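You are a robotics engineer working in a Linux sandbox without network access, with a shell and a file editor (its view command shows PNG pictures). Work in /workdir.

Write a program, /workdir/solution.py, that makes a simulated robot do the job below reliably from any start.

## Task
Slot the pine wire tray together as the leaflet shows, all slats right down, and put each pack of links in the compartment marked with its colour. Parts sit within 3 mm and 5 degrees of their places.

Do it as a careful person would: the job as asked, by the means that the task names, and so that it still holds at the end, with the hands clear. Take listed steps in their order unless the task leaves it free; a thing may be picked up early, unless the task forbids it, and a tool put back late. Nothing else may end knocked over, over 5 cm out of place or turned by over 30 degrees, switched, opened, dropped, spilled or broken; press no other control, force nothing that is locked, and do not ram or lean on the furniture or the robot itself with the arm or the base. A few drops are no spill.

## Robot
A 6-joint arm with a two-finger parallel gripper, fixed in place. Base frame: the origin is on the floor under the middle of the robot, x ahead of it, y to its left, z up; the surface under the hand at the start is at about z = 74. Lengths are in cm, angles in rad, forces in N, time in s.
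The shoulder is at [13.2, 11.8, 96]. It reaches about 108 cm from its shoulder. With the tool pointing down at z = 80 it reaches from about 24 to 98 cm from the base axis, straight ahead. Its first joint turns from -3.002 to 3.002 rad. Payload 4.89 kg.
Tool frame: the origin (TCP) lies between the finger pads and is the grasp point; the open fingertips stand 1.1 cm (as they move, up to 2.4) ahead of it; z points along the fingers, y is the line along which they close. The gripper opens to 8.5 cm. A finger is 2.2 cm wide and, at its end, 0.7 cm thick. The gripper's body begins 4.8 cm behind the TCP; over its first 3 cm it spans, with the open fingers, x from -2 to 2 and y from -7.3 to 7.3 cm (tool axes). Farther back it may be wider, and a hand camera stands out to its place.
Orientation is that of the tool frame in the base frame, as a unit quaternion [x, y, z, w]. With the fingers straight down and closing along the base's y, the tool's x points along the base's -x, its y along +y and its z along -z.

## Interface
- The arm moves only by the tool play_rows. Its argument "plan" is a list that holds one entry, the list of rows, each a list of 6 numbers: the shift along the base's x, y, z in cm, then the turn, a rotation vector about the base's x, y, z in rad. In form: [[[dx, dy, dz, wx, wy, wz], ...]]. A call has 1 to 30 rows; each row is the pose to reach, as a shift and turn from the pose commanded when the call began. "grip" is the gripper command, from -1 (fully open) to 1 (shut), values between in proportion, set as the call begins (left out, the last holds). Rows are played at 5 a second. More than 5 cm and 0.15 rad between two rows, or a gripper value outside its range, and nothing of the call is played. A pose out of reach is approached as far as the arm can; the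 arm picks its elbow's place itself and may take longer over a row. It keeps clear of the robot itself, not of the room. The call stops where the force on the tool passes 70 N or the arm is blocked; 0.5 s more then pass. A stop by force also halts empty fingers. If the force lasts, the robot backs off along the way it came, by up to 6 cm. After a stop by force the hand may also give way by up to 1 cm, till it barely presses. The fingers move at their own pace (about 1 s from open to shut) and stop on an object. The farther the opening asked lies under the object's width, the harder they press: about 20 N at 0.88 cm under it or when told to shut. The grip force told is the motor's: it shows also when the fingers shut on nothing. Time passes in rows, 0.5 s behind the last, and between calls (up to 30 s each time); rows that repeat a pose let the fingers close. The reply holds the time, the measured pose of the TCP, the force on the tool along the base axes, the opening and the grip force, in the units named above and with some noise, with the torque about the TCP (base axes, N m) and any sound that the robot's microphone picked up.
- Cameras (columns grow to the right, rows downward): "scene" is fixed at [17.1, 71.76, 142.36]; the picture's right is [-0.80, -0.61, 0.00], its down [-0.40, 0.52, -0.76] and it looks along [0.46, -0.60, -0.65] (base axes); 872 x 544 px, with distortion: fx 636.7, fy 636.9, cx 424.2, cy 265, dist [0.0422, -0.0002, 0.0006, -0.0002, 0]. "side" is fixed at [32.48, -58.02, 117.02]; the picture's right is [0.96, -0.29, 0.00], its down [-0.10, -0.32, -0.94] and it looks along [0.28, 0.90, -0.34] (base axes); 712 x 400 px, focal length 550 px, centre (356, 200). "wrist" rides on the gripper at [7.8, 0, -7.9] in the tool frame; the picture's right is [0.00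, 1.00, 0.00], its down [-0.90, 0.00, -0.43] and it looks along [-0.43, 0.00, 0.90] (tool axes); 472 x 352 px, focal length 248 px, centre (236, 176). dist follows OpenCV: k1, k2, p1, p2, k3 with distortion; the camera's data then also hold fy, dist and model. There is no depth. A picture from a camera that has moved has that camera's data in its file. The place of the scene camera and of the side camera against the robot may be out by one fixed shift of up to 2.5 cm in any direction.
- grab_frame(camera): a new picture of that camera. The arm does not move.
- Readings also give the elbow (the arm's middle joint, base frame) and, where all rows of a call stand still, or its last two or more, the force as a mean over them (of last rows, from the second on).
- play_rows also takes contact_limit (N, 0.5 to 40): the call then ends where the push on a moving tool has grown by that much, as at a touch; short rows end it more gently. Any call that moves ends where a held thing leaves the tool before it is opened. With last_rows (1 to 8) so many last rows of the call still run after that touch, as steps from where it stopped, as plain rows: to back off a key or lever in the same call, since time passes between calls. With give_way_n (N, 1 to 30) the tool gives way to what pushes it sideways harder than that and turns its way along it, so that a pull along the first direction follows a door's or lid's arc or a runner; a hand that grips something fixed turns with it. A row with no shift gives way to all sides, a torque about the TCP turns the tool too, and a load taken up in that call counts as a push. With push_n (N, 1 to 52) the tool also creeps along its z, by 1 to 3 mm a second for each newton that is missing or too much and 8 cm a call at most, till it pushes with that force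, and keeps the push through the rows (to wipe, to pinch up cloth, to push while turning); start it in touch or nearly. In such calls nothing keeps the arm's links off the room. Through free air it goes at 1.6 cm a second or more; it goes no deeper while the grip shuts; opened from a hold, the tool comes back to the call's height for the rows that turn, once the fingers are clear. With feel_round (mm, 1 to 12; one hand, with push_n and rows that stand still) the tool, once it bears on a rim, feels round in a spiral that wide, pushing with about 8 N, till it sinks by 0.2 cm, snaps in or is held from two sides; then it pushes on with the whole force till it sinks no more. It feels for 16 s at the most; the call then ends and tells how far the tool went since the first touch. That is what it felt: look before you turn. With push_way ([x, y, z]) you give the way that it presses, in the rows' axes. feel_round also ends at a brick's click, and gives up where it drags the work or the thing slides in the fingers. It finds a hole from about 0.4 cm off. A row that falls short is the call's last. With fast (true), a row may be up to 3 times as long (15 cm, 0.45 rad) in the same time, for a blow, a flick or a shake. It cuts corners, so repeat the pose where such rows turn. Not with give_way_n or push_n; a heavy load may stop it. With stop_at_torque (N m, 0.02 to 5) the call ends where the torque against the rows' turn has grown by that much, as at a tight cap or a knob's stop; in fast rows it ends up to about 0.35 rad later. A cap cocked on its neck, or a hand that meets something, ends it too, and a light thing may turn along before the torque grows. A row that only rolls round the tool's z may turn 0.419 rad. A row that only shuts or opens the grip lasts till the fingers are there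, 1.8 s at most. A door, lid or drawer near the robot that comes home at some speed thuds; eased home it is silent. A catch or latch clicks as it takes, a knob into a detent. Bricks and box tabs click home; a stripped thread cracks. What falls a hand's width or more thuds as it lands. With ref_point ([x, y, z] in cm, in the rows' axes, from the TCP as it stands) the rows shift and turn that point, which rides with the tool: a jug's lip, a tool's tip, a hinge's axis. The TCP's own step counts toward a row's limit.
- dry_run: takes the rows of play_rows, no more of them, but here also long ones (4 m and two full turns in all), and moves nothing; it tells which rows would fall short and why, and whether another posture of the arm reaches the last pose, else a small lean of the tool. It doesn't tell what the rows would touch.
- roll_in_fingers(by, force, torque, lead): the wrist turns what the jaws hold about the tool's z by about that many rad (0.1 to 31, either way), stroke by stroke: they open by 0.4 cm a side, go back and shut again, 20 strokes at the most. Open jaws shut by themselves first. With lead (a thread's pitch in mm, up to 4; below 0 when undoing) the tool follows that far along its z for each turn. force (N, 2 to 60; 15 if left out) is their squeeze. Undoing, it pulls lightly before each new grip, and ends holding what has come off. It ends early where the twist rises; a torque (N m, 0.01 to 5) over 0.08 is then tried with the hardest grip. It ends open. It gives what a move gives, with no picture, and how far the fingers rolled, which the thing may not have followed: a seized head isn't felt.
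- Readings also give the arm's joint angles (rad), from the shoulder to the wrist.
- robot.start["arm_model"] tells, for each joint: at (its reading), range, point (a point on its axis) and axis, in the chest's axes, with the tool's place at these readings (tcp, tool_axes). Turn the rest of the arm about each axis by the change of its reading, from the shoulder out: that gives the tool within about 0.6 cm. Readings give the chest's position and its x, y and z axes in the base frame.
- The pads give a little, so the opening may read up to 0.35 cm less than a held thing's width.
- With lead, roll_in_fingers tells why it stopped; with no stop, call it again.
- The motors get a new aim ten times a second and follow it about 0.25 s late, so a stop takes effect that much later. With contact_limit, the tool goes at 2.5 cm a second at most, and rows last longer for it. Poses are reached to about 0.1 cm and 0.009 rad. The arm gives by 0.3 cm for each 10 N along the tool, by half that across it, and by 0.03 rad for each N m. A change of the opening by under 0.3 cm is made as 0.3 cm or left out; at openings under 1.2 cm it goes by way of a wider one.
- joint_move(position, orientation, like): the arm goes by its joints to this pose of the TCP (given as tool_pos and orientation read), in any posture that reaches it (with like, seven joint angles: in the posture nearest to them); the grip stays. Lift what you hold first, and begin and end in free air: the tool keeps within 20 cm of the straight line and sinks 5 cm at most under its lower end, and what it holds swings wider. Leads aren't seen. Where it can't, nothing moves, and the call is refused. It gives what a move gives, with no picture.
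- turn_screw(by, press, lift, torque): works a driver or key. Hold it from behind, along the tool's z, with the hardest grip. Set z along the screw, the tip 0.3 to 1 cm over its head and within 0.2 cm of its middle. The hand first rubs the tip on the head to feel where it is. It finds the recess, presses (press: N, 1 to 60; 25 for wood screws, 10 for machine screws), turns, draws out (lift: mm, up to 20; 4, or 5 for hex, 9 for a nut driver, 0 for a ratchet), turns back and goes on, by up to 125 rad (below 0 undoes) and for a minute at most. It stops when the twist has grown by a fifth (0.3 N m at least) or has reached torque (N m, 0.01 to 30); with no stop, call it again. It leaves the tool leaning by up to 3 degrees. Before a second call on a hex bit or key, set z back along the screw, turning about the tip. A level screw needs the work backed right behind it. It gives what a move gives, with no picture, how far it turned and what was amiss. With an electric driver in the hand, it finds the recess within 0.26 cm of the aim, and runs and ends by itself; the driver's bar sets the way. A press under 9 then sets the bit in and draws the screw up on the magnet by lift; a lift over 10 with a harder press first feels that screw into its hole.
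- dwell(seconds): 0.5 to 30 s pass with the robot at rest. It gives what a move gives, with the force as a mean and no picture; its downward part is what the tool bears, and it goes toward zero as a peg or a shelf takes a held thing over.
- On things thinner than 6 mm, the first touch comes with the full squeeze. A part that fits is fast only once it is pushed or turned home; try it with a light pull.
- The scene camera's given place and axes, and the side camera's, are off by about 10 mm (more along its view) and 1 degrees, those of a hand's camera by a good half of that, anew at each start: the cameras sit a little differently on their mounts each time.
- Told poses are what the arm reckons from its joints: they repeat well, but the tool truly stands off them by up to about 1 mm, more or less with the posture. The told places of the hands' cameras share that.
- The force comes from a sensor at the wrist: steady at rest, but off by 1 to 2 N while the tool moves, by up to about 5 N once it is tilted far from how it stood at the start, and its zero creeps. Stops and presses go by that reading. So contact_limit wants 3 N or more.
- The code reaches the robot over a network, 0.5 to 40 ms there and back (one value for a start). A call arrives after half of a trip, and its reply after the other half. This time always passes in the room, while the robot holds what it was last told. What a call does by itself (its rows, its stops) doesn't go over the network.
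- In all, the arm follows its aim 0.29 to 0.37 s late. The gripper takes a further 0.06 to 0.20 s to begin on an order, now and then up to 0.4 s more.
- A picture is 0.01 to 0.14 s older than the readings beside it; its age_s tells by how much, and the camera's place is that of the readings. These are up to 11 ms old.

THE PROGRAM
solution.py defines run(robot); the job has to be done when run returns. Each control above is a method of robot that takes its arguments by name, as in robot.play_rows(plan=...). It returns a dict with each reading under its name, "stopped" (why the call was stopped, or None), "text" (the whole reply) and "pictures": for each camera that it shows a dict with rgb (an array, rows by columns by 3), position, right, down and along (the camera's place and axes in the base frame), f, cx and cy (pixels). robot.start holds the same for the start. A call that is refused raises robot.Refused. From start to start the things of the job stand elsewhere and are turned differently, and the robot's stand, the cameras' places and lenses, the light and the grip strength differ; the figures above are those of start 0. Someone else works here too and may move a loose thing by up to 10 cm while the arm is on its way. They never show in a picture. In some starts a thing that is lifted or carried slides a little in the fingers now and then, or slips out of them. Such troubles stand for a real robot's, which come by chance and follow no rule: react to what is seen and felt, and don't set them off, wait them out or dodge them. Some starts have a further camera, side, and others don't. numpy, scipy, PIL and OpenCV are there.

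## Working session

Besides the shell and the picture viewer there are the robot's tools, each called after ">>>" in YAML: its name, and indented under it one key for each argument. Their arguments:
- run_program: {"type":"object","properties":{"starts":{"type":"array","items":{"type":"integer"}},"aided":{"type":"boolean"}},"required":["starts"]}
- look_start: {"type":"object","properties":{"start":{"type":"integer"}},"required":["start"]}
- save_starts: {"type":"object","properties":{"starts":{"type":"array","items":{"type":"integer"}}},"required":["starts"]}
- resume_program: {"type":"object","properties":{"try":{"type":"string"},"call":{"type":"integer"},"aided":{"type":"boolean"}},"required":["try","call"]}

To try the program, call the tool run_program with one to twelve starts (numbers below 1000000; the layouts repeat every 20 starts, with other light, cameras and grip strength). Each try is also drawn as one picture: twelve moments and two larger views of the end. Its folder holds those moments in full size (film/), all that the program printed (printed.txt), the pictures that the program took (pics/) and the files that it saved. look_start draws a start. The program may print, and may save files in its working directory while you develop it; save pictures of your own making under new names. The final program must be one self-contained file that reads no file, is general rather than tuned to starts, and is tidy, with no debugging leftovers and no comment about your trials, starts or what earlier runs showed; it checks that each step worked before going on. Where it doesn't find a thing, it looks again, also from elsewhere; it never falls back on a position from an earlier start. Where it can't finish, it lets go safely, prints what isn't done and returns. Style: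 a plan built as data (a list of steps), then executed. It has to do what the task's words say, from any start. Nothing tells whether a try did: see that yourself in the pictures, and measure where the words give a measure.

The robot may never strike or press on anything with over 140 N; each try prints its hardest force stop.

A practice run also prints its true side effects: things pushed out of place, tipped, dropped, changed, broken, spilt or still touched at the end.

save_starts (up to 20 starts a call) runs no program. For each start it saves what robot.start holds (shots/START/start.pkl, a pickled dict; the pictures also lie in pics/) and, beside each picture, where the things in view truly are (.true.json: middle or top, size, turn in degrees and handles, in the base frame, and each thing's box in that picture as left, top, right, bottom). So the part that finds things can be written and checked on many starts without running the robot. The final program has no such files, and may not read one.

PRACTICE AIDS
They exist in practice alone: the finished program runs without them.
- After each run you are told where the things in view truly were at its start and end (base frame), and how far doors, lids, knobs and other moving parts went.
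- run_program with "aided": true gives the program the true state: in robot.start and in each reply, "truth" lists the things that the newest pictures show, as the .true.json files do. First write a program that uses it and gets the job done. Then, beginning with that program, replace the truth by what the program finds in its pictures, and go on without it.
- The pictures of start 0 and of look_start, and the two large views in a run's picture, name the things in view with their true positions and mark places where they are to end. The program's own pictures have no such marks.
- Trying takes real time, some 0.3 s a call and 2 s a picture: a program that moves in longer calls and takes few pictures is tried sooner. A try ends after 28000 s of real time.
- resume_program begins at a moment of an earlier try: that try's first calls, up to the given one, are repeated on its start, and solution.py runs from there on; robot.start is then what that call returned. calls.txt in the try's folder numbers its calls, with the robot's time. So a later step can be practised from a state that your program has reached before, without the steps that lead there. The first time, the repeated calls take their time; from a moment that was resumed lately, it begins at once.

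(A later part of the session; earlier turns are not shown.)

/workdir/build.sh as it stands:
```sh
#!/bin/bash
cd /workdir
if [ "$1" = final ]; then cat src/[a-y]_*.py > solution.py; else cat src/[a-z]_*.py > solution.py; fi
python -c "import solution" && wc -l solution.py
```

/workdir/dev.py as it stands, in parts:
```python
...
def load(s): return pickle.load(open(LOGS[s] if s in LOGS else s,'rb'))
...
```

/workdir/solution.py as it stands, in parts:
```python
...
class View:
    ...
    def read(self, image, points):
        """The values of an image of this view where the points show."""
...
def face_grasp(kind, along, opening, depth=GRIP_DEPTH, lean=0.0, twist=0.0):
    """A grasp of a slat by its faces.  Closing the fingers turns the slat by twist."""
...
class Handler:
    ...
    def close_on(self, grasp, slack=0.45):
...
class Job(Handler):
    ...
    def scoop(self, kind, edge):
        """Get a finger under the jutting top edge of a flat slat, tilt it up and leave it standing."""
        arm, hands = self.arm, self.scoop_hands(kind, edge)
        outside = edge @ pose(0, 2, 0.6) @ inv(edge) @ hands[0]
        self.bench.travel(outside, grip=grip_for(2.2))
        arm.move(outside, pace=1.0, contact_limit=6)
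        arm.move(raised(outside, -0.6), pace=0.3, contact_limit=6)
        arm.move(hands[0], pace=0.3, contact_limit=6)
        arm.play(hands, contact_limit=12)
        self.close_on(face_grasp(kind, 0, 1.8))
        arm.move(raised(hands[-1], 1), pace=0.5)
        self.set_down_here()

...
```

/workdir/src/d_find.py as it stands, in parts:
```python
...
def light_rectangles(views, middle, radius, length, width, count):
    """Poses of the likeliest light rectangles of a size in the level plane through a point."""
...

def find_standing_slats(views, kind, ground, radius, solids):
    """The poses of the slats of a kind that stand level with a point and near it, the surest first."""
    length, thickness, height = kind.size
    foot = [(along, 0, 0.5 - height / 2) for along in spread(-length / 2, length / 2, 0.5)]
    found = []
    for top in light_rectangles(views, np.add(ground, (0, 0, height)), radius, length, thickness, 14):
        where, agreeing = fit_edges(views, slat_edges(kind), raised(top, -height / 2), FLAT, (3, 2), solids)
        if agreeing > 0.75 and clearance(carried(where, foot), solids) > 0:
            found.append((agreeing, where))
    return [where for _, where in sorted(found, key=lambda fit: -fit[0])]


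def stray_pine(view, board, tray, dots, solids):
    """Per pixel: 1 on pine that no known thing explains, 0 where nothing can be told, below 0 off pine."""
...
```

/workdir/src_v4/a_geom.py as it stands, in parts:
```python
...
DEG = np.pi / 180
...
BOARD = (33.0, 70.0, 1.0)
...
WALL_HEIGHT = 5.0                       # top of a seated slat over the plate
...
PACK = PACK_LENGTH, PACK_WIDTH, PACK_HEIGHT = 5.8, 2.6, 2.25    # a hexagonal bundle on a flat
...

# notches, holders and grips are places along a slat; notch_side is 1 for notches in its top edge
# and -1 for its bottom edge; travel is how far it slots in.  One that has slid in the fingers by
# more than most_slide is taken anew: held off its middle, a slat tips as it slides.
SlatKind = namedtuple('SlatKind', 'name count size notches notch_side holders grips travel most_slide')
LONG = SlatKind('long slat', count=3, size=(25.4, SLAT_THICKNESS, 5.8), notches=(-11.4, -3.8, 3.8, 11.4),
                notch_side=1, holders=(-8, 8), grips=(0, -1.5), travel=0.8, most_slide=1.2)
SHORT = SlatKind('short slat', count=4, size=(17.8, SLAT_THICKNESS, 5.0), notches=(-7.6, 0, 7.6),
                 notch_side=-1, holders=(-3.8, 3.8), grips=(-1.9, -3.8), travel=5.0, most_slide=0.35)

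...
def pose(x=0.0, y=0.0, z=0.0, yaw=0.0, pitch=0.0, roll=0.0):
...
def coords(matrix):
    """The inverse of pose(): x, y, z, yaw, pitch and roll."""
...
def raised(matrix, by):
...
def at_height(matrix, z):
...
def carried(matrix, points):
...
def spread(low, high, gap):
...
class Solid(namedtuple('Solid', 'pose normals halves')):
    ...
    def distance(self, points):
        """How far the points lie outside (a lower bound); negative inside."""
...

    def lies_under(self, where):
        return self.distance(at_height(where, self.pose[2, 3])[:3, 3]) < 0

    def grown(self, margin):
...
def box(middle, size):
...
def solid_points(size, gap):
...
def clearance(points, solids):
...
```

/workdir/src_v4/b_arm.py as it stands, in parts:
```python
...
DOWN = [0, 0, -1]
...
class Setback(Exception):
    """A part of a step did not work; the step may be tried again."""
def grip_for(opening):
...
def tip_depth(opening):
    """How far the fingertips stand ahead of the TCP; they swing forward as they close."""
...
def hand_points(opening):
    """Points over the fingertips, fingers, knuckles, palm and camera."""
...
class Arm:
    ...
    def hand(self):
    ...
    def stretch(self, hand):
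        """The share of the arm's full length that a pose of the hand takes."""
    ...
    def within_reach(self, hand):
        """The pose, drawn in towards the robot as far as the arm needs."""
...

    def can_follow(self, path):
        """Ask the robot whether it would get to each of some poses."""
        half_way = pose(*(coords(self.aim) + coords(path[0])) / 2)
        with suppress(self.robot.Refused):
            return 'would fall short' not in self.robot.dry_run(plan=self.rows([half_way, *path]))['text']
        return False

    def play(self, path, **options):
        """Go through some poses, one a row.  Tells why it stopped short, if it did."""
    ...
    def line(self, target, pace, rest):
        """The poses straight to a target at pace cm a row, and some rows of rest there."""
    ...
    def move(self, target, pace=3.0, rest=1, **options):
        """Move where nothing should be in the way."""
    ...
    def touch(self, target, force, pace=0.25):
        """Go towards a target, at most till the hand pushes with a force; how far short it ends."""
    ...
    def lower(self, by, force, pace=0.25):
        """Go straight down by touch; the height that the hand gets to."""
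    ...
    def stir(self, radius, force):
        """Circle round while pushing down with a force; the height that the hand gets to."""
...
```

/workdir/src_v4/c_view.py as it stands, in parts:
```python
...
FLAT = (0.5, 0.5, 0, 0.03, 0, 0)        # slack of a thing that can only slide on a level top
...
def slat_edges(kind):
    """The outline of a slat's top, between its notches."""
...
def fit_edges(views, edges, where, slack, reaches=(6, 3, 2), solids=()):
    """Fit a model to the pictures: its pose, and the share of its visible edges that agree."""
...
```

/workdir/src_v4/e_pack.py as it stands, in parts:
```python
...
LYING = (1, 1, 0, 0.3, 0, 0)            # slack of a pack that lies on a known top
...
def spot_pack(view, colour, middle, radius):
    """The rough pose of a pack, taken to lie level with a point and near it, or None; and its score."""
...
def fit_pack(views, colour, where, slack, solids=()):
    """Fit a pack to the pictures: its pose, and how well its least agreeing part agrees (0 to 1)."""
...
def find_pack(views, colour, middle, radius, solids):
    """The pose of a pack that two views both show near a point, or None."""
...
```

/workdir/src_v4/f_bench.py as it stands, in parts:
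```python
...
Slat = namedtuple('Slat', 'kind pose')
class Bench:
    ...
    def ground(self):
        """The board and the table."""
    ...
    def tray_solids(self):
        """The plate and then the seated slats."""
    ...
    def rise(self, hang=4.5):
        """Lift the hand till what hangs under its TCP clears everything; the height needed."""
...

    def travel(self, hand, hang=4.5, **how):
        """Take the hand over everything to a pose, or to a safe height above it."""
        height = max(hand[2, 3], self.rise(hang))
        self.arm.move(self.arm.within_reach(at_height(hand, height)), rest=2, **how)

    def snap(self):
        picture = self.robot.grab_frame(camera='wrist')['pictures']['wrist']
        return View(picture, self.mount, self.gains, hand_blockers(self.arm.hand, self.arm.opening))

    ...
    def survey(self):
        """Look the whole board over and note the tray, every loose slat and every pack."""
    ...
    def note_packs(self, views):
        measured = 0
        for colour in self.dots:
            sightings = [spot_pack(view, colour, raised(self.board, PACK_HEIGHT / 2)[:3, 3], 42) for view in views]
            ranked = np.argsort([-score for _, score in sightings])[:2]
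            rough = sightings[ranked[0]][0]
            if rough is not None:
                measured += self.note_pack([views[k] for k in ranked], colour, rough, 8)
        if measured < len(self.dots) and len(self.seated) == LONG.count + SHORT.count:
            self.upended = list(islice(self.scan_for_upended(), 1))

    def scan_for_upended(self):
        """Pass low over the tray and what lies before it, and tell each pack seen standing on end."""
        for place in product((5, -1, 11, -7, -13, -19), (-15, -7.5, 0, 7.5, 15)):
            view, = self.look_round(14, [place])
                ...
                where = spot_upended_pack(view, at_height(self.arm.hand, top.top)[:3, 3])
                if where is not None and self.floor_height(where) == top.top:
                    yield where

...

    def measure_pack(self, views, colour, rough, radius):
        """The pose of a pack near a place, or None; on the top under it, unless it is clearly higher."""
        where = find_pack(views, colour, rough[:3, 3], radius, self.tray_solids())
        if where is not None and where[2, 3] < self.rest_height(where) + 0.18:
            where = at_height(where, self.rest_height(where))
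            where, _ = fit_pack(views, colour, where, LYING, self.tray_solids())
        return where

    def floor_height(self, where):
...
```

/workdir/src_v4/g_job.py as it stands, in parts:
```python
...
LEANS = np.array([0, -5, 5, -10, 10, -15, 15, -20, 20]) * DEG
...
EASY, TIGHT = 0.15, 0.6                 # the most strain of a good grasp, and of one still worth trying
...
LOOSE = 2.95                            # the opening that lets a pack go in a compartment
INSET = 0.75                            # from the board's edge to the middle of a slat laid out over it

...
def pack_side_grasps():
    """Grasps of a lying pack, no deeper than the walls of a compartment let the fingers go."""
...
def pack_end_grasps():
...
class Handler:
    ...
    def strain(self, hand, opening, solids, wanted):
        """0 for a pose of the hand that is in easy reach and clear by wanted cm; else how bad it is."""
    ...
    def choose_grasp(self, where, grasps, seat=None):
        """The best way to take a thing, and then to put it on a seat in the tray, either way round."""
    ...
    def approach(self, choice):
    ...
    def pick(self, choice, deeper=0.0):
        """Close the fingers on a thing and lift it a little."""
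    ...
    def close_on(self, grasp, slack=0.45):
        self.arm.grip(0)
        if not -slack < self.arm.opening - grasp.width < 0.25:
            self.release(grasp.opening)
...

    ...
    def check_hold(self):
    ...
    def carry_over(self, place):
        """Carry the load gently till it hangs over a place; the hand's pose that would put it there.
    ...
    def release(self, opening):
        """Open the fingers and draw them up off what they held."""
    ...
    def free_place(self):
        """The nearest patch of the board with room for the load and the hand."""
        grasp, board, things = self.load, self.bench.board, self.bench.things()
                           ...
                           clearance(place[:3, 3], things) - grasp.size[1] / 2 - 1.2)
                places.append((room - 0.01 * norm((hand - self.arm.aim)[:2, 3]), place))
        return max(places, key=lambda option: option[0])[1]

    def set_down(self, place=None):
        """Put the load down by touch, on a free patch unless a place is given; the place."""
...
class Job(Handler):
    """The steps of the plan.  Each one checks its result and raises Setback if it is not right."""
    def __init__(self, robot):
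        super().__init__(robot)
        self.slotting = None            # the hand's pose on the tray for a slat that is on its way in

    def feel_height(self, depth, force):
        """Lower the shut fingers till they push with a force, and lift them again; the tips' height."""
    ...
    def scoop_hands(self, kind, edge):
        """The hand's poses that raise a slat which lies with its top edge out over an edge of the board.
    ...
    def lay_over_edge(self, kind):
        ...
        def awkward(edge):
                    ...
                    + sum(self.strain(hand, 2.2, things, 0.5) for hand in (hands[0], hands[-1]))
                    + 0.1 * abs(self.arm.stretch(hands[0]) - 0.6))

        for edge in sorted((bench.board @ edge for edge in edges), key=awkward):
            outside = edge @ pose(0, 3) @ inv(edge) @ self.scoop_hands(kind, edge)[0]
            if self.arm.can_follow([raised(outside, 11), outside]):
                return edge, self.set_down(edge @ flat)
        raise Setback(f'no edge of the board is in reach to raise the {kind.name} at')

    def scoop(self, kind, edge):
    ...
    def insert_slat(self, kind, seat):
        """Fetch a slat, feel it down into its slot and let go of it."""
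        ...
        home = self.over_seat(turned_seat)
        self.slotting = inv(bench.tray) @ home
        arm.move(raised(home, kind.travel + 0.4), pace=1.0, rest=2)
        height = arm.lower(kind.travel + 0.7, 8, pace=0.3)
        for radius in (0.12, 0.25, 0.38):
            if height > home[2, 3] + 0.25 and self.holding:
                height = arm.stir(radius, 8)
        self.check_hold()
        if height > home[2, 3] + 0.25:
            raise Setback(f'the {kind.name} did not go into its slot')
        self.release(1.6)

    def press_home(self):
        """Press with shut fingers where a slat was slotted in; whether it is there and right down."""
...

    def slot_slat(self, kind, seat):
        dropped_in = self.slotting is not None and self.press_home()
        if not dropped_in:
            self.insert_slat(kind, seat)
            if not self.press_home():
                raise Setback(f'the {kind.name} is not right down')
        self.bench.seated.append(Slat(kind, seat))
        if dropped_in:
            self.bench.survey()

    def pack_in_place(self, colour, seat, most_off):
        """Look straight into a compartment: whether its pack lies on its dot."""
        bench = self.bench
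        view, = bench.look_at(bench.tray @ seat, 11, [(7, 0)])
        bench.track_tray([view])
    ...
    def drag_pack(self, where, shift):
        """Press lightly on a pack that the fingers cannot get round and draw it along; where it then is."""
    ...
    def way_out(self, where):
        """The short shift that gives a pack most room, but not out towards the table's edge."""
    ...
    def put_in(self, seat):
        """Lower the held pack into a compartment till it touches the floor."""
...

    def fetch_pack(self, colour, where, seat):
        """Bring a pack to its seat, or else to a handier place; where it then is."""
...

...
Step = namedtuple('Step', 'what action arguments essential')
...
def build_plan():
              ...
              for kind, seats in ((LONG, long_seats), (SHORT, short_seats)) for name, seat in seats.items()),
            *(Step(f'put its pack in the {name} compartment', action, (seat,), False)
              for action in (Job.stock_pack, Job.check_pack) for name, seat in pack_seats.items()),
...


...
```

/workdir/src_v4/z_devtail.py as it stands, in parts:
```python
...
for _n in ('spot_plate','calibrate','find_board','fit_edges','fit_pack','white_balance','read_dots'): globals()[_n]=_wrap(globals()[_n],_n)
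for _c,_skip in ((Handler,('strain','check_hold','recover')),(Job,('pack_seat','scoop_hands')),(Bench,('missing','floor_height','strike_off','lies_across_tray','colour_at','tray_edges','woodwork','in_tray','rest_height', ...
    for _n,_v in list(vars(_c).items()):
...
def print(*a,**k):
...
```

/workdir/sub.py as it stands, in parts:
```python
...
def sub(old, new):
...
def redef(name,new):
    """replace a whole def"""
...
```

```bash
cd /workdir && cat > e2.py <<'EOF'
from sub import *
redef('find_standing_slats','''
def find_standing_slats(views, kind, ground, radius, solids):
    """The poses of the slats of a kind that stand level with a point and near it, the surest first."""
    length, thickness, height = kind.size
    foot = [(along, 0, 0.5 - height / 2) for along in spread(-length / 2, length / 2, 0.5)]
    fits = [fit_edges(views, slat_edges(kind), raised(top, -height / 2), FLAT, (3, 2), solids)
            for top in light_rectangles(views, np.add(ground, (0, 0, height)), radius, length, thickness, 14)]
    found = []
    for where, agreeing in sorted(fits, key=lambda fit: -fit[1]):
        if agreeing > 0.65 and clearance(carried(where, foot), solids + found) > 0:
            found.append(box(where, kind.size).grown(0.25))
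    return [slat.pose for slat in found]
''')
# travel
redef('travel','''
    def travel(self, hand, hang=4.5, **how):
        """Take the hand over everything to a pose, or to a safe height above it; never far tilted on the way."""
        height = max(hand[2, 3], self.rise(hang))
        upright = [pose(*coords(end)[:4]) for end in (self.arm.aim, hand) if end[2, 2] < np.cos(25 * DEG)]
        for stop in upright + [hand]:
            self.arm.move(self.arm.within_reach(at_height(stop, height)), rest=2, **how)
''')
redef('can_follow','')
sub('''                    + 0.1 * abs(self.arm.stretch(hands[0]) - 0.6))

        for edge in sorted((bench.board @ edge for edge in edges), key=awkward):
            outside = edge @ pose(0, 3) @ inv(edge) @ self.scoop_hands(kind, edge)[0]
            if self.arm.can_follow([raised(outside, 11), outside]):
                return edge, self.set_down(edge @ flat)
        raise Setback(f'no edge of the board is in reach to raise the {kind.name} at')
''','''                    + np.interp(self.arm.stretch(hands[0]), (SCOOP_STRETCH - 0.01, SCOOP_STRETCH, 1), (100, 0, 0.05))
                    + 0.2 * sum(norm(hands[0] - fumble) < 5 for fumble in self.fumbles))

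        edge = min((bench.board @ edge for edge in edges), key=awkward)
        self.fumbles.append(self.scoop_hands(kind, edge)[0])
        return edge, self.set_down(edge @ flat)
''')
sub('''INSET = 0.75  ''','''SCOOP_STRETCH = 0.54                    # folded more, the arm meets itself when the hand leans back to scoop
INSET = 0.75  ''')
# wiggle
redef('stir','''
    def wiggle(self, way, force):
        """Go out along a way, as far out against it and back, while pushing down with a force."""
        shares = np.interp(range(1, 19), (0, 3, 4, 11, 12, 16), (0, 1, 1, -1, -1, 0))
        self.play([pose(*(share * way)) @ self.aim for share in shares], push_n=force, push_way=DOWN)
        self.aim = at_height(self.aim, self.hand[2, 3])
''')
sub('''        self.slotting = None            # the hand's pose on the tray for a slat that is on its way in''',
    '''        self.slotting = False           # whether a slat was last felt on its way into its slot''')
sub('''        self.slotting = inv(bench.tray) @ home
''','''        self.slotting = True
''')
sub('''        height = arm.lower(kind.travel + 0.7, 8, pace=0.3)
        for radius in (0.12, 0.25, 0.38):
            if height > home[2, 3] + 0.25 and self.holding:
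                height = arm.stir(radius, 8)
        self.check_hold()
        if height > home[2, 3] + 0.25:
''','''        proud = arm.touch(raised(home, -0.3), 8, pace=0.3) - 0.3
        for reach, axis in product((0.2, 0.35, 0.5), (1, 0)):
            if proud > 0.1 + 0.1 * kind.travel and self.holding:
                arm.wiggle(reach * (bench.tray @ seat)[:3, axis], 4)
                proud = arm.touch(raised(home, -0.3), 8, pace=0.3) - 0.3
        self.check_hold()
        if proud > 0.3 * kind.travel:
''')
redef('press_home','''
    def press_home(self, seat, along):
        """Press with shut fingers at a place along a seat; whether a slat is there and right down."""
        arm, bench = self.arm, self.bench
        top = at_height(bench.tray @ seat @ pose(along), bench.tray[2, 3] + WALL_HEIGHT)
        hands = [top @ pose(z=1, yaw=turn, pitch=lean) @ pose(z=tip_depth(0)) for lean in LEANS for turn in (0, np.pi)]
        over = min(hands, key=lambda hand: self.strain(hand, 0, bench.ground(), 0) + 0.001 * norm(hand - arm.aim))
        bench.travel(over, grip=grip_for(0))
        depth = arm.touch(over, 4, pace=0.5) + 2.5
        self.slotting = False
        return any(-0.25 < self.feel_height(depth, force) - top[2, 3] < 0.15 for force in (15, 30))
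''')
redef('slot_slat','''
    def slot_slat(self, kind, seat):
        dropped_in = self.slotting and self.press_home(seat, -kind.press)
        if not dropped_in:
            self.insert_slat(kind, seat)
            self.press_slat(kind, seat, -kind.press)
        self.bench.seated.append(Slat(kind, seat))
        if dropped_in:
            self.bench.survey()

    def press_slat(self, kind, seat, along):
        if not self.press_home(seat, along):
            raise Setback(f'the {kind.name} is not right down')
''')
sub('''# notches, holders and grips are places along a slat; notch_side is 1 for notches in its top edge
# and -1 for its bottom edge; travel is how far it slots in.  One that has slid in the fingers by
# more than most_slide is taken anew: held off its middle, a slat tips as it slides.''',
'''# notches, holders, grips and press are places along a slat; notch_side is 1 for notches in its top
# edge and -1 for its bottom edge; travel is how far it slots in.  One that has slid in the fingers
# by more than most_slide is taken anew: held off its middle, a slat tips as it slides.''')
sub("holders grips travel most_slide","holders grips press travel most_slide")
sub("grips=(0, -1.5), ","grips=(0, -1.5), press=0, ")
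sub("grips=(-1.9, -3.8), ","grips=(-1.9, -3.8), press=3.8, ")
sub('''            *(Step(f'put its pack in''','''            *(Step(f'press the {name} short slat right down', Job.press_slat, (SHORT, seat, SHORT.press), False)
              for name, seat in short_seats.items()),
            *(Step(f'put its pack in''')
# packs
redef('lies_under','''
    def lies_under(self, points):
        return self.distance(points * (1, 1, 0) + (0, 0, self.pose[2, 3])) < 0
''')
sub("self.floor_height(where) == top.top","self.floor_height(where[:3, 3]) == top.top")
redef('measure_pack','''
    def measure_pack(self, views, colour, rough, radius):
        """The pose of a pack near a place, or None; at rest on what is under it, unless it is clearly higher."""
        where = find_pack(views, colour, rough[:3, 3], radius, self.tray_solids())
        if where is not None and where[2, 3] < self.at_rest(where)[2, 3] + 0.18:
            where, _ = fit_pack(views, colour, self.at_rest(where), LYING, self.tray_solids())
        return where
''')
redef('floor_height','''
    def floor_height(self, points):
        """The height of the plate, the board or the table, whichever lies under each point."""
        return np.max([solid.top * solid.lies_under(points) for solid in self.tray_solids()[:1] + self.ground()], 0)
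''')
redef('rest_height','''
    def at_rest(self, where):
        """The pose in which a pack rests at a place: flat, or propped on the edge of the board or the plate."""
        x, y, _, yaw = coords(where)[:4]
        keel = [(along, 0, -PACK_HEIGHT / 2) for along in spread(-2.6, 2.6, 0.1)]
        rests = []
        for pitch in np.arange(-24, 25, 2) * DEG:
            under = carried(pose(x, y, 0, yaw, pitch), keel)
            rests.append(pose(x, y, max(self.floor_height(under) - under[:, 2]), yaw, pitch))
        return min(rests, key=lambda rest: rest[2, 3])

    def lies_flat(self, where):
        return where[2, 3] < self.floor_height(where[:3, 3]) + PACK_HEIGHT / 2 + 0.05
''')
sub('''        measured = 0
        for colour in self.dots:
            sightings = [spot_pack(view, colour, raised(self.board, PACK_HEIGHT / 2)[:3, 3], 42) for view in views]''',
'''        measured, radius = 0, 42
        middle = carried(self.board, (BOARD[0] / 2 - radius, 0, PACK_HEIGHT / 2))
        for colour in self.dots:
            sightings = [spot_pack(view, colour, middle, radius) for view in views]''')
sub("if not -slack < self.arm.opening - grasp.width < 0.25:","if not -slack < self.arm.opening - grasp.width < max(0.25, 0.1 * grasp.width):")
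redef('fetch_pack','''
    def draw_in(self):
        """Bring a lifted pack in from the table's edge, low down, and turn it so that it cannot roll there."""
        arm, board, held = self.arm, self.bench.board, self.load.held
        x, y, _, yaw = coords(inv(board) @ arm.aim @ held)[:4]
        ends = [board @ pose(-10.5, y, 1.5 * PACK_HEIGHT + 0.9, turn) @ inv(held) for turn in (0, np.pi)]
        end = min(filter(arm.can_take, ends), key=lambda hand: abs(coords(hand)[3] - coords(arm.aim)[3]))
        path, things = arm.line(end, 1.0, 1), self.bench.things()
        body = np.concatenate([carried(held, solid_points(PACK, 0.7)), hand_points(self.load.opening)[::3]])
        if (x < -12.5 or abs(np.sin(yaw)) > 0.3) and all(clearance(carried(at, body), things) > 0.2 for at in path):
            arm.move(end, pace=1.0)

    def fetch_pack(self, colour, where, seat):
        """Bring a pack to its seat, or else to a handier place; where it then is."""
        bench, flat = self.bench, self.bench.lies_flat(where)
        choice = self.choose_grasp(where, pack_side_grasps(), seat if flat else None)
        if choice.strain > EASY:
            choice = self.choose_grasp(where, pack_end_grasps() + pack_side_grasps())
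        if choice.strain > TIGHT:
            return self.drag_pack(where, self.way_out(where))
        self.approach(choice)
        now, agreeing = fit_pack([bench.snap()], colour, where, LYING, bench.tray_solids())
        doubts = sum(norm((fumble - where)[:2, 3]) < 1.5 for fumble in self.fumbles) + (not flat)
        if agreeing < 0.15 or norm((now - where)[:3, 3]) > 0.4 * (1 + doubts):
            self.fumbles.append(choice.hand)
            raise Setback(f'the {colour} pack has moved')
        self.pick(choice)
        self.draw_in()
        if choice.seat is None or self.arm.opening < PACK_WIDTH - 0.15:
            return self.set_down()
        self.carry_over(pose(*(bench.tray @ seat)[:3, 3], coords(self.arm.aim @ self.load.held)[3]))
        self.put_in(choice.seat)
        self.release(LOOSE)
        return bench.tray @ seat
''')
sub("places.append((room - 0.01 * norm((hand - self.arm.aim)[:2, 3]), place))","places.append((room - 0.01 * norm((hand - self.arm.aim)[:2, 3]) - 0.3 * abs(np.sin(yaw)), place))")
sub('''"""The nearest patch of the board with room for the load and the hand."""''','''"""The nearest patch of the board with room for the load and the hand; best end on to the table's edge."""''')
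EOF
python e2.py; grep -n "rest_height\|stir\|can_follow" src/*.py; cat exp3.py | head -40
```

```text
src/z_devtail.py:46:for _c,_skip in ((Handler,('strain','check_hold','recover')),(Job,('pack_seat','scoop_hands')),(Bench,('missing','floor_height','strike_off','lies_across_tray','colour_at','tray_edges','woodwork','in_tray','rest_height','note_pack','measure_pack','ground','tray_solids','things','rise','travel','snap','look','look_round','note_slats','note_packs','look_at','wide_views','overview','track_tray'))):

# injected drops
import os as _os
_rng=np.random.default_rng(int.from_bytes(_os.urandom(4),'little'))
_D={'armed':False,'seen':set()}
_co=carry_out
def carry_out(job,step):
    _D['job']=job
    kind='pack' if 'pack' in step.what else 'long' if 'long' in step.what else 'short' if 'short' in step.what else None
    _D['armed']=step.what not in _D['seen'] and _rng.random()<DROP.get(kind,0); _D['seen'].add(step.what)
    return _co(job,step)
_tr=Bench.travel
def _travel(self,hand,hang=4.5,**how):
    if how.get('pace')==0.8 and _D['armed']:
        _D['armed']=False; arm=self.arm
        h=max(hand[2,3],self.rise(hang)); path=arm.line(arm.within_reach(at_height(hand,h)),0.8,5)
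        k=int(_rng.uniform(*WHEN)*(len(path)-5))
        if k: arm.play(path[:k])
        arm.play(path[k:k+5],grip=grip_for(_D['job'].load.width+0.7)); arm.grip(0); _p('INJECTED DROP')
        raise Setback('DROP')
    return _tr(self,hand,hang,**how)
Bench.travel=_travel
_bp=build_plan
def build_plan(): return [s for s in _bp() if 'pack' in DROP or 'pack' not in s.what]
```

```bash
cd /workdir && cat > e3.py <<'EOF'
from sub import *
sub('''        self.fumbles.append(self.scoop_hands(kind, edge)[0])
''','')
sub('''        self.bench.travel(outside, grip=grip_for(2.2))
''','''        self.fumbles.append(hands[0])
        self.bench.travel(outside, grip=grip_for(2.2))
''')
sub('''        self.close_on(face_grasp(kind, 0, 1.8))
''','''        self.close_on(face_grasp(kind, 0, 1.8))
        self.fumbles.pop()
''')
redef('draw_in','''
    def draw_in(self):
        """Bring a lifted pack in from the table's edge, low down, and turn it so that it cannot roll there."""
        arm, board, held = self.arm, self.bench.board, self.load.held
        x, y, _, yaw = coords(inv(board) @ arm.aim @ held)[:4]
        if x > -12.5 and abs(np.sin(yaw)) < 0.3:
            return
        ends = [board @ pose(-10.5, y, 1.5 * PACK_HEIGHT + 0.9, turn) @ inv(held) for turn in (0, np.pi)]
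        end = min(filter(arm.can_take, ends), key=lambda hand: abs(coords(hand)[3] - coords(arm.aim)[3]))
        arm.move(at_height(arm.aim, max(arm.aim[2, 3], end[2, 3])), pace=1.0)
        body = np.concatenate([carried(held, solid_points(PACK, 0.7)), hand_points(PACK_WIDTH)[::3]])
        swept = np.concatenate([carried(hand, body) for hand in arm.line(end, 1.0, 0)])
        if clearance(swept, self.bench.things()) > 0.2:
            arm.move(end, pace=1.0)
''')
sub("hand_points(PACK_WIDTH)[::3]","hand_points(self.load.width)[::3]")
sub("'rest_height',","'at_rest','lies_flat',")
EOF
python e3.py; ./build.sh; cat >> solution.py <<'EOF'
_bp=build_plan
def build_plan(): return [s for s in _bp() if 'slat' not in s.what][:7]
EOF
```

```text
1702 solution.py
```

>>> run_program:
  starts: [499,3,6,7,15,16]
  aided: true

```text
start 499: the program ran to its end; ended at 447 s after 215 calls; force stops 0; side effects: none; picture: runs/030_start499/film.png
truly, at the start (base frame, cm): long notched slat middle [64.5, 36.0, 77.9], turned 0.0 degrees; long notched slat middle [64.5, 40.5, 77.9], turned 0.0 degrees; long notched slat middle [64.5, 45.0, 77.9], turned 0.0 degrees; short notched slat middle [64.5, -2.0, 77.5], turned -90.0 degrees; short notched slat middle [64.5, -6.0, 77.5], turned -90.0 degrees; short notched slat middle [64.5, -10.0, 77.5], turned -90.0 degrees; short notched slat middle [64.5, -14.0, 77.5], turned -90.0 degrees; red link pack middle [52.5, 13.5, 76.1], turned 0.0 degrees; blue link pack middle [51.2, 28.0, 76.1], turned 107.0 degrees; black link pack middle [46.8, 19.3, 75.8], turned -143.0 degrees; green link pack middle [52.7, 2.5, 76.1], turned -12.0 degrees; white link pack middle [45.0, 26.4, 75.1], turned 80.0 degrees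; yellow link pack middle [52.5, 8.5, 76.1], turned 0.0 degrees
truly, at the end (base frame, cm): long notched slat middle [64.5, 36.0, 77.9], turned 0.0 degrees; long notched slat middle [64.5, 40.5, 77.9], turned 0.0 degrees; long notched slat middle [64.5, 45.0, 77.9], turned 0.0 degrees; short notched slat middle [64.5, -2.0, 77.5], turned -90.0 degrees; short notched slat middle [64.5, -6.0, 77.5], turned -90.0 degrees; short notched slat middle [64.5, -10.0, 77.5], turned -90.0 degrees; short notched slat middle [64.5, -14.0, 77.5], turned -90.0 degrees; red link pack middle [71.9, 23.7, 77.5], turned -90.0 degrees; blue link pack middle [71.9, 16.0, 77.5], turned 90.0 degrees; black link pack middle [71.9, 8.4, 77.5], turned -89.0 degrees; green link pack middle [64.3, 23.6, 77.5], turned -90.0 degrees; white link pack middle [64.3, 16.1, 77.5], turned 90.0 degrees; yellow link pack middle [64.3, 8.5, 77.5], turned -90.0 degrees; grooved pine floor middle [68.0, 16.0, 75.7], turned -90.0 degrees; tray kit board middle [64.5, 16.0, 75.3], turned -90.0 degrees; wire tray leaflet middle [97.9, 3.1, 87.3], turned -81.0 degrees
The tray is slotted together and stocked.
sim t 447.1 pics 47 real 480

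start 3: the program ran to its end; ended at 486 s after 243 calls; force stops 0; side effects: none; picture: runs/030_start3/film.png
truly, at the start (base frame, cm): long notched slat middle [69.5, 41.0, 77.9], turned 0.0 degrees; long notched slat middle [69.5, 45.5, 77.9], turned 0.0 degrees; long notched slat middle [69.5, 50.0, 77.9], turned 0.0 degrees; short notched slat middle [69.5, 3.0, 77.5], turned -90.0 degrees; short notched slat middle [69.5, -1.0, 77.5], turned -90.0 degrees; short notched slat middle [69.5, -5.0, 77.5], turned -90.0 degrees; short notched slat middle [69.5, -9.0, 77.5], turned -90.0 degrees; red link pack middle [57.5, 18.5, 76.1], turned 0.0 degrees; blue link pack middle [51.4, 33.9, 75.7], turned 154.0 degrees; black link pack middle [57.5, 23.5, 76.1], turned 0.0 degrees; green link pack middle [57.5, 8.5, 76.1], turned 0.0 degrees; white link pack middle [57.5, 28.5, 76.1], turned 0.0 degrees; yellow link pack middle [57.5, 13.5, 76.1], turned 0.0 degrees; tray kit board middle [69.5, 21.0, 75.3], turned -90.0 degrees; grooved pine floor middle [73.0, 21.0, 75.7], turned -90.0 degrees
truly, at the end (base frame, cm): long notched slat middle [69.5, 41.0, 77.9], turned 0.0 degrees; long notched slat middle [69.5, 45.5, 77.9], turned 0.0 degrees; long notched slat middle [69.5, 50.0, 77.9], turned 0.0 degrees; short notched slat middle [69.5, 3.0, 77.5], turned -90.0 degrees; short notched slat middle [69.5, -1.0, 77.5], turned -90.0 degrees; short notched slat middle [69.5, -5.0, 77.5], turned -90.0 degrees; short notched slat middle [69.5, -9.0, 77.5], turned -90.0 degrees; red link pack middle [76.8, 28.6, 77.5], turned 90.0 degrees; blue link pack middle [76.8, 21.0, 77.5], turned 90.0 degrees; black link pack middle [76.8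, 13.4, 77.5], turned 90.0 degrees; green link pack middle [69.3, 28.6, 77.5], turned -90.0 degrees; white link pack middle [69.1, 21.0, 77.5], turned -90.0 degrees; yellow link pack middle [69.2, 13.4, 77.5], turned -90.0 degrees; grooved pine floor middle [73.0, 21.0, 75.7], turned -90.0 degrees; tray kit board middle [69.5, 21.0, 75.3], turned -90.0 degrees; wire tray leaflet middle [100.2, 9.2, 87.3], turned -93.0 degrees
far right: the black pack has moved
The tray is slotted together and stocked.
sim t 485.9 pics 57 real 529

start 6: the program ran to its end; ended at 547 s after 265 calls; force stops 0; side effects: none; picture: runs/030_start6/film.png
truly, at the start (base frame, cm): long notched slat middle [69.5, 31.0, 77.9], turned 0.0 degrees; long notched slat middle [69.5, 35.5, 77.9], turned 0.0 degrees; long notched slat middle [69.5, 40.0, 77.9], turned 0.0 degrees; short notched slat middle [69.5, -7.0, 77.5], turned -90.0 degrees; short notched slat middle [69.5, -11.0, 77.5], turned -90.0 degrees; short notched slat middle [69.5, -15.0, 77.5], turned -90.0 degrees; short notched slat middle [69.5, -19.0, 77.5], turned -90.0 degrees; red link pack middle [57.5, 8.5, 76.1], turned 0.0 degrees; blue link pack middle [56.3, 27.0, 76.1], turned 13.0 degrees; black link pack middle [50.4, 11.1, 75.1], turned -90.0 degrees; green link pack middle [50.7, -1.0, 75.1], turned -71.0 degrees; white link pack middle [50.7, 18.3, 75.6], turned 3.0 degrees; yellow link pack middle [57.5, 3.5, 76.1], turned 0.0 degrees
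truly, at the end (base frame, cm): long notched slat middle [69.5, 31.0, 77.9], turned 0.0 degrees; long notched slat middle [69.5, 35.5, 77.9], turned 0.0 degrees; long notched slat middle [69.5, 40.0, 77.9], turned 0.0 degrees; short notched slat middle [69.5, -7.0, 77.5], turned -90.0 degrees; short notched slat middle [69.5, -11.0, 77.5], turned -90.0 degrees; short notched slat middle [69.5, -15.0, 77.5], turned -90.0 degrees; short notched slat middle [69.5, -19.0, 77.5], turned -90.0 degrees; red link pack middle [76.8, 18.7, 77.5], turned -89.0 degrees; blue link pack middle [76.8, 11.0, 77.5], turned 90.0 degrees; black link pack middle [76.8, 3.4, 77.5], turned -89.0 degrees; green link pack middle [69.2, 18.6, 77.5], turned -89.0 degrees; white link pack middle [69.2, 11.0, 77.5], turned -89.0 degrees; yellow link pack middle [69.2, 3.4, 77.5], turned -89.0 degrees; grooved pine floor middle [73.0, 11.0, 75.7], turned -90.0 degrees; tray kit board middle [69.5, 11.0, 75.3], turned -90.0 degrees; wire tray leaflet middle [102.4, -1.4, 87.3], turned -96.0 degrees
near right: the yellow pack has moved
The tray is slotted together and stocked.
sim t 546.9 pics 60 real 591

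start 7: the program ran to its end; ended at 482 s after 239 calls; force stops 0; side effects: none; picture: runs/030_start7/film.png
truly, at the start (base frame, cm): long notched slat middle [69.5, 46.0, 77.9], turned 0.0 degrees; long notched slat middle [69.5, 50.5, 77.9], turned 0.0 degrees; long notched slat middle [69.5, 55.0, 77.9], turned 0.0 degrees; short notched slat middle [69.5, 8.0, 77.5], turned -90.0 degrees; short notched slat middle [69.5, 4.0, 77.5], turned -90.0 degrees; short notched slat middle [69.5, 0.0, 77.5], turned -90.0 degrees; short notched slat middle [69.5, -4.0, 77.5], turned -90.0 degrees; red link pack middle [57.5, 23.5, 76.1], turned 0.0 degrees; blue link pack middle [51.3, 40.5, 75.7], turned -151.0 degrees; black link pack middle [57.5, 28.5, 76.1], turned 0.0 degrees; green link pack middle [52.3, 14.0, 75.9], turned -163.0 degrees; white link pack middle [57.5, 33.5, 76.1], turned 0.0 degrees; yellow link pack middle [50.0, 20.1, 75.1], turned 89.0 degrees; white face plate middle [79.0, -44.5, 75.7], turned -90.0 degrees
truly, at the end (base frame, cm): long notched slat middle [69.5, 46.0, 77.9], turned 0.0 degrees; long notched slat middle [69.5, 50.5, 77.9], turned 0.0 degrees; long notched slat middle [69.5, 55.0, 77.9], turned 0.0 degrees; short notched slat middle [69.5, 8.0, 77.5], turned -90.0 degrees; short notched slat middle [69.5, 4.0, 77.5], turned -90.0 degrees; short notched slat middle [69.5, 0.0, 77.5], turned -90.0 degrees; short notched slat middle [69.5, -4.0, 77.5], turned -90.0 degrees; red link pack middle [76.8, 33.6, 77.5], turned 90.0 degrees; blue link pack middle [76.8, 26.0, 77.5], turned -90.0 degrees; black link pack middle [76.8, 18.5, 77.5], turned 90.0 degrees; green link pack middle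 [69.2, 33.7, 77.5], turned -90.0 degrees; white link pack middle [69.2, 26.1, 77.5], turned -90.0 degrees; yellow link pack middle [69.2, 18.3, 77.5], turned 90.0 degrees; grooved pine floor middle [73.0, 26.0, 75.7], turned -90.0 degrees; tray kit board middle [69.5, 26.0, 75.3], turned -90.0 degrees; wire tray leaflet middle [101.3, 10.5, 87.3], turned -81.0 degrees
The tray is slotted together and stocked.
sim t 481.9 pics 50 real 537

start 15: the program ran to its end; ended at 573 s after 278 calls; force stops 0; side effects: none; picture: runs/030_start15/film.png
truly, at the start (base frame, cm): long notched slat middle [64.5, 31.0, 77.9], turned 0.0 degrees; long notched slat middle [64.5, 35.5, 77.9], turned 0.0 degrees; long notched slat middle [64.5, 40.0, 77.9], turned 0.0 degrees; short notched slat middle [64.5, -7.0, 77.5], turned -90.0 degrees; short notched slat middle [64.5, -11.0, 77.5], turned -90.0 degrees; short notched slat middle [64.5, -15.0, 77.5], turned -90.0 degrees; short notched slat middle [64.5, -19.0, 77.5], turned -90.0 degrees; red link pack middle [52.5, 8.5, 76.1], turned 0.0 degrees; blue link pack middle [46.4, 26.4, 75.7], turned 45.0 degrees; black link pack middle [52.5, 13.5, 76.1], turned 0.0 degrees; green link pack middle [52.5, -1.5, 76.1], turned 0.0 degrees; white link pack middle [45.8, 18.2, 75.1], turned 107.0 degrees; yellow link pack middle [52.5, 3.5, 76.1], turned 0.0 degrees
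truly, at the end (base frame, cm): long notched slat middle [64.5, 31.0, 77.9], turned 0.0 degrees; long notched slat middle [64.5, 35.5, 77.9], turned 0.0 degrees; long notched slat middle [64.5, 40.0, 77.9], turned 0.0 degrees; short notched slat middle [64.5, -7.0, 77.5], turned -90.0 degrees; short notched slat middle [64.5, -11.0, 77.5], turned -90.0 degrees; short notched slat middle [64.5, -15.0, 77.5], turned -90.0 degrees; short notched slat middle [64.5, -19.0, 77.5], turned -90.0 degrees; red link pack middle [71.9, 18.6, 77.5], turned 90.0 degrees; blue link pack middle [71.8, 11.1, 77.5], turned 90.0 degrees; black link pack middle [71.9, 3.5, 77.5], turned -90.0 degrees; green link pack middle [64.3, 18.7, 77.5], turned 89.0 degrees; white link pack middle [64.2, 11.0, 77.5], turned 90.0 degrees; yellow link pack middle [64.2, 3.4, 77.5], turned 90.0 degrees; grooved pine floor middle [68.0, 11.0, 75.7], turned -90.0 degrees; tray kit board middle [64.5, 11.0, 75.3], turned -90.0 degrees; wire tray leaflet middle [95.2, -4.3, 87.3], turned -84.0 degrees
far left: (row 14: the held thing left the tool; the commanded pose is now 
near middle: (row 7: the held thing left the tool; the commanded pose is no
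The tray is slotted together and stocked.
sim t 572.7 pics 66 real 631

start 16: the program ran to its end; ended at 426 s after 215 calls; force stops 0; side effects: none; picture: runs/030_start16/film.png
truly, at the start (base frame, cm): long notched slat middle [84.5, 41.0, 77.9], turned 0.0 degrees; long notched slat middle [84.5, 45.5, 77.9], turned 0.0 degrees; long notched slat middle [84.5, 50.0, 77.9], turned 0.0 degrees; short notched slat middle [84.5, 3.0, 77.5], turned -90.0 degrees; short notched slat middle [84.5, -1.0, 77.5], turned -90.0 degrees; short notched slat middle [84.5, -5.0, 77.5], turned -90.0 degrees; short notched slat middle [84.5, -9.0, 77.5], turned -90.0 degrees; red link pack middle [72.5, 18.5, 76.1], turned 0.0 degrees; blue link pack middle [68.1, 33.0, 76.1], turned -177.0 degrees; black link pack middle [72.5, 23.5, 76.1], turned 0.0 degrees; green link pack middle [72.5, 8.5, 76.1], turned 0.0 degrees; white link pack middle [72.5, 28.5, 76.1], turned 0.0 degrees; yellow link pack middle [66.8, 13.3, 75.8], turned -25.0 degrees
truly, at the end (base frame, cm): long notched slat middle [84.5, 41.0, 77.9], turned 0.0 degrees; long notched slat middle [84.5, 45.5, 77.9], turned 0.0 degrees; long notched slat middle [84.5, 50.0, 77.9], turned 0.0 degrees; short notched slat middle [84.5, 3.0, 77.5], turned -90.0 degrees; short notched slat middle [84.5, -1.0, 77.5], turned -90.0 degrees; short notched slat middle [84.5, -5.0, 77.5], turned -90.0 degrees; short notched slat middle [84.5, -9.0, 77.5], turned -90.0 degrees; red link pack middle [91.8, 28.6, 77.5], turned 90.0 degrees; blue link pack middle [91.8, 21.0, 77.5], turned -90.0 degrees; black link pack middle [91.8, 13.4, 77.5], turned 89.0 degrees; green link pack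 middle [84.2, 28.6, 77.5], turned -90.0 degrees; white link pack middle [84.3, 21.0, 77.5], turned -90.0 degrees; yellow link pack middle [84.1, 13.4, 77.5], turned -90.0 degrees; grooved pine floor middle [88.0, 21.0, 75.7], turned -90.0 degrees; tray kit board middle [84.5, 21.0, 75.3], turned -90.0 degrees; wire tray leaflet middle [115.0, 5.1, 87.3], turned -91.0 degrees
The tray is slotted together and stocked.
sim t 425.7 pics 47 real 476
```

```bash
cd /workdir && for s in 499 3 6 7 15 16; do echo "== $s"; python - $s <<'EOF'
import sys,re
L=open(f'/workdir/runs/030_start{sys.argv[1]}/out.txt').read().split('\n')
for i,l in enumerate(L):
    if l.startswith('>> fetch_pack'):
        j=next((j for j in range(i,i+30) if L[j].startswith(('>> draw_in','PRINT'))),None)
        if j is None: continue
        n=0
        while L[j+1+n].lstrip().startswith('#'): n+=1
        w=re.search(r' w([\d.]+)',L[j-1])
        if n and 'draw' in L[j]: print(l[14:l.index('>',3)+1],w and w.group(1),'draw moves',n)
EOF
done; ./build.sh; cat >> solution.py <<'EOF'
import os as _os
_rng=np.random.default_rng(int.from_bytes(_os.urandom(4),'little'))
_bp=build_plan
def build_plan(): return [s for s in _bp() if 'pack' not in s.what]
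_os_=Job.over_seat
def _o(self,seat):
    h=_os_(self,seat)
    if self.load.size==SHORT.size and abs(seat[0,3])<.01:
        d=_rng.choice([-1,1],2)*_rng.uniform(.08,.2,2); _p('OFFSET',d.round(2)); h=pose(*d)@h
    return h
Job.over_seat=_o
EOF
```

```text
== 499
blue <51.24 27.95 76.04|-73.4 0.0 0.0> 2.57 draw moves 3
black <46.90 19.20 75.68|36.8 -14.0 0.5> 2.52 draw moves 2
white <45.06 26.35 75.04|79.9 0.0 0.0> 2.57 draw moves 3
== 3
blue <51.32 33.81 75.74|-26.6 -14.0 -0.0> 2.55 draw moves 2
blue <57.43 35.19 76.10|-91.4 0.0 0.0> 2.55 draw moves 3
black <56.59 17.79 76.10|3.7 0.0 0.0> 2.55 draw moves 2
== 6
blue <56.29 26.96 76.09|13.0 0.0 0.0> 2.56 draw moves 2
black <50.29 11.14 75.09|-90.4 0.0 0.0> 2.56 draw moves 3
green <50.72 -0.99 75.09|-71.0 0.0 0.0> 5.8 draw moves 3
green <57.32 11.93 76.09|-89.7 0.0 0.0> 2.56 draw moves 3
white <50.67 18.29 75.63|4.2 -12.0 0.1> 2.56 draw moves 2
== 7
blue <51.31 40.49 75.72|29.5 -12.0 0.1> 2.55 draw moves 2
green <52.24 14.02 75.89|16.9 -16.0 -0.0> 2.55 draw moves 2
yellow <49.94 20.15 75.13|-91.2 0.0 0.0> 2.55 draw moves 3
== 15
blue <46.35 26.33 75.52|44.6 0.0 0.0> 2.52 draw moves 2
white <45.85 18.21 75.06|-73.7 0.0 0.0> 5.8 draw moves 3
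white <53.23 18.21 76.06|-55.4 0.0 0.0> 2.55 draw moves 3
== 16
blue <68.12 32.99 76.14|2.8 0.0 0.0> 2.56 draw moves 2
yellow <66.85 13.33 75.86|-24.0 -16.0 -0.5> 2.56 draw moves 2
1702 solution.py
```

>>> run_program:
  starts: [520,8,10]
  aided: true

```text
start 520: the program ran to its end; ended at 457 s after 240 calls; force stops 0; side effects: none; picture: runs/031_start520/film.png
truly, at the start (base frame, cm): long notched slat middle [64.5, 41.0, 77.9], turned 0.0 degrees; long notched slat middle [64.5, 45.5, 77.9], turned 0.0 degrees; long notched slat middle [64.5, 50.0, 77.9], turned 0.0 degrees; short notched slat middle [64.5, 3.0, 77.5], turned -90.0 degrees; short notched slat middle [64.5, -1.0, 77.5], turned -90.0 degrees; short notched slat middle [64.5, -5.0, 77.5], turned -90.0 degrees; short notched slat middle [64.5, -9.0, 77.5], turned -90.0 degrees; red link pack middle [52.5, 18.5, 76.1], turned 0.0 degrees; blue link pack middle [46.6, 30.6, 75.1], turned 89.0 degrees; black link pack middle [45.1, 23.2, 75.1], turned 71.0 degrees; green link pack middle [52.5, 8.5, 76.1], turned 0.0 degrees; white link pack middle [52.5, 28.5, 76.1], turned 0.0 degrees; yellow link pack middle [52.5, 13.5, 76.1], turned 0.0 degrees; tray kit board middle [64.5, 21.0, 75.3], turned -90.0 degrees; grooved pine floor middle [68.0, 21.0, 75.7], turned -90.0 degrees; wire tray leaflet middle [96.1, 10.8, 87.3], turned -99.0 degrees
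truly, at the end (base frame, cm): long notched slat middle [75.5, 21.2, 78.5], turned 90.0 degrees; long notched slat middle [67.9, 21.2, 78.5], turned -90.0 degrees; long notched slat middle [60.3, 21.2, 78.5], turned 90.0 degrees; short notched slat middle [67.9, 32.6, 78.9], turned -90.0 degrees; short notched slat middle [67.9, 9.8, 78.9], turned -90.0 degrees; short notched slat middle [67.9, 25.0, 78.9], turned -90.0 degrees; short notched slat middle [67.9, 17.4, 78.9], turned -90.0 degrees; red link pack middle [52.5, 18.5, 76.1], turned 0.0 degrees; blue link pack middle [46.6, 30.6, 75.1], turned 89.0 degrees; black link pack middle [45.1, 23.2, 75.1], turned 71.0 degrees; green link pack middle [52.5, 8.5, 76.1], turned 0.0 degrees; white link pack middle [52.5, 28.5, 76.1], turned 0.0 degrees; yellow link pack middle [52.5, 13.5, 76.1], turned 0.0 degrees; tray kit board middle [64.5, 21.0, 75.3], turned -90.0 degrees; grooved pine floor middle [68.0, 21.3, 75.7], turned -90.0 degrees
The tray is slotted together and stocked.
sim t 456.5 pics 35 real 562

start 8: the program ran to its end; ended at 467 s after 240 calls; force stops 0; side effects: none; picture: runs/031_start8/film.png
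truly, at the start (base frame, cm): long notched slat middle [84.5, 46.0, 77.9], turned 0.0 degrees; long notched slat middle [84.5, 50.5, 77.9], turned 0.0 degrees; long notched slat middle [84.5, 55.0, 77.9], turned 0.0 degrees; short notched slat middle [84.5, 8.0, 77.5], turned -90.0 degrees; short notched slat middle [84.5, 4.0, 77.5], turned -90.0 degrees; short notched slat middle [84.5, 0.0, 77.5], turned -90.0 degrees; short notched slat middle [84.5, -4.0, 77.5], turned -90.0 degrees; red link pack middle [72.5, 23.5, 76.1], turned 0.0 degrees; blue link pack middle [70.5, 41.1, 76.1], turned 75.0 degrees; black link pack middle [72.5, 28.5, 76.1], turned 0.0 degrees; green link pack middle [72.5, 13.5, 76.1], turned 0.0 degrees; white link pack middle [72.5, 33.5, 76.1], turned 0.0 degrees; yellow link pack middle [65.1, 20.3, 75.1], turned -106.0 degrees
truly, at the end (base frame, cm): long notched slat middle [95.8, 26.0, 78.5], turned 90.0 degrees; long notched slat middle [88.2, 26.0, 78.5], turned 90.0 degrees; long notched slat middle [80.6, 25.9, 78.5], turned 90.0 degrees; short notched slat middle [88.1, 37.4, 78.9], turned -90.0 degrees; short notched slat middle [88.3, 14.6, 78.9], turned -90.0 degrees; short notched slat middle [88.2, 29.7, 78.9], turned -90.0 degrees; short notched slat middle [88.2, 22.1, 78.9], turned -90.0 degrees; red link pack middle [72.5, 23.5, 76.1], turned 0.0 degrees; blue link pack middle [70.5, 41.1, 76.1], turned 75.0 degrees; black link pack middle [72.5, 28.5, 76.1], turned 0.0 degrees; green link pack middle [72.5, 13.5, 76.1], turned 0.0 degrees; white link pack middle [72.5, 33.5, 76.1], turned 0.0 degrees; yellow link pack middle [65.1, 20.3, 75.1], turned -106.0 degrees; tray kit board middle [84.5, 26.0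, 75.3], turned -90.0 degrees; grooved pine floor middle [88.1, 26.0, 75.7], turned -90.0 degrees
The tray is slotted together and stocked.
sim t 467.2 pics 35 real 584

start 10: the program ran to its end; ended at 523 s after 260 calls; force stops 0; side effects: none; picture: runs/031_start10/film.png
truly, at the start (base frame, cm): long notched slat middle [69.5, 41.0, 77.9], turned 0.0 degrees; long notched slat middle [69.5, 45.5, 77.9], turned 0.0 degrees; long notched slat middle [69.5, 50.0, 77.9], turned 0.0 degrees; short notched slat middle [69.5, 3.0, 77.5], turned -90.0 degrees; short notched slat middle [69.5, -1.0, 77.5], turned -90.0 degrees; short notched slat middle [69.5, -5.0, 77.5], turned -90.0 degrees; short notched slat middle [69.5, -9.0, 77.5], turned -90.0 degrees; red link pack middle [57.5, 18.5, 76.1], turned 0.0 degrees; blue link pack middle [50.2, 36.0, 75.1], turned -86.0 degrees; black link pack middle [57.5, 23.5, 76.1], turned 0.0 degrees; green link pack middle [56.0, 7.0, 76.1], turned -19.0 degrees; white link pack middle [53.8, 28.8, 76.1], turned -27.0 degrees; yellow link pack middle [57.5, 13.5, 76.1], turned 0.0 degrees
truly, at the end (base frame, cm): long notched slat middle [80.9, 21.0, 78.5], turned 90.0 degrees; long notched slat middle [73.3, 21.0, 78.5], turned 90.0 degrees; long notched slat middle [65.7, 20.9, 78.5], turned -90.0 degrees; short notched slat middle [73.2, 32.4, 78.9], turned -90.0 degrees; short notched slat middle [73.3, 9.6, 78.9], turned -90.0 degrees; short notched slat middle [73.3, 24.8, 78.9], turned -90.0 degrees; short notched slat middle [73.3, 17.2, 78.9], turned -90.0 degrees; red link pack middle [57.5, 18.5, 76.1], turned 0.0 degrees; blue link pack middle [50.2, 36.0, 75.1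], turned -86.0 degrees; black link pack middle [57.5, 23.5, 76.1], turned 0.0 degrees; green link pack middle [56.0, 7.0, 76.1], turned -19.0 degrees; white link pack middle [53.8, 28.8, 76.1], turned -27.0 degrees; yellow link pack middle [57.5, 13.5, 76.1], turned 0.0 degrees; tray kit board middle [69.5, 21.0, 75.3], turned -90.0 degrees; grooved pine floor middle [73.2, 21.0, 75.7], turned -90.0 degrees
The tray is slotted together and stocked.
sim t 523.0 pics 35 real 730
```

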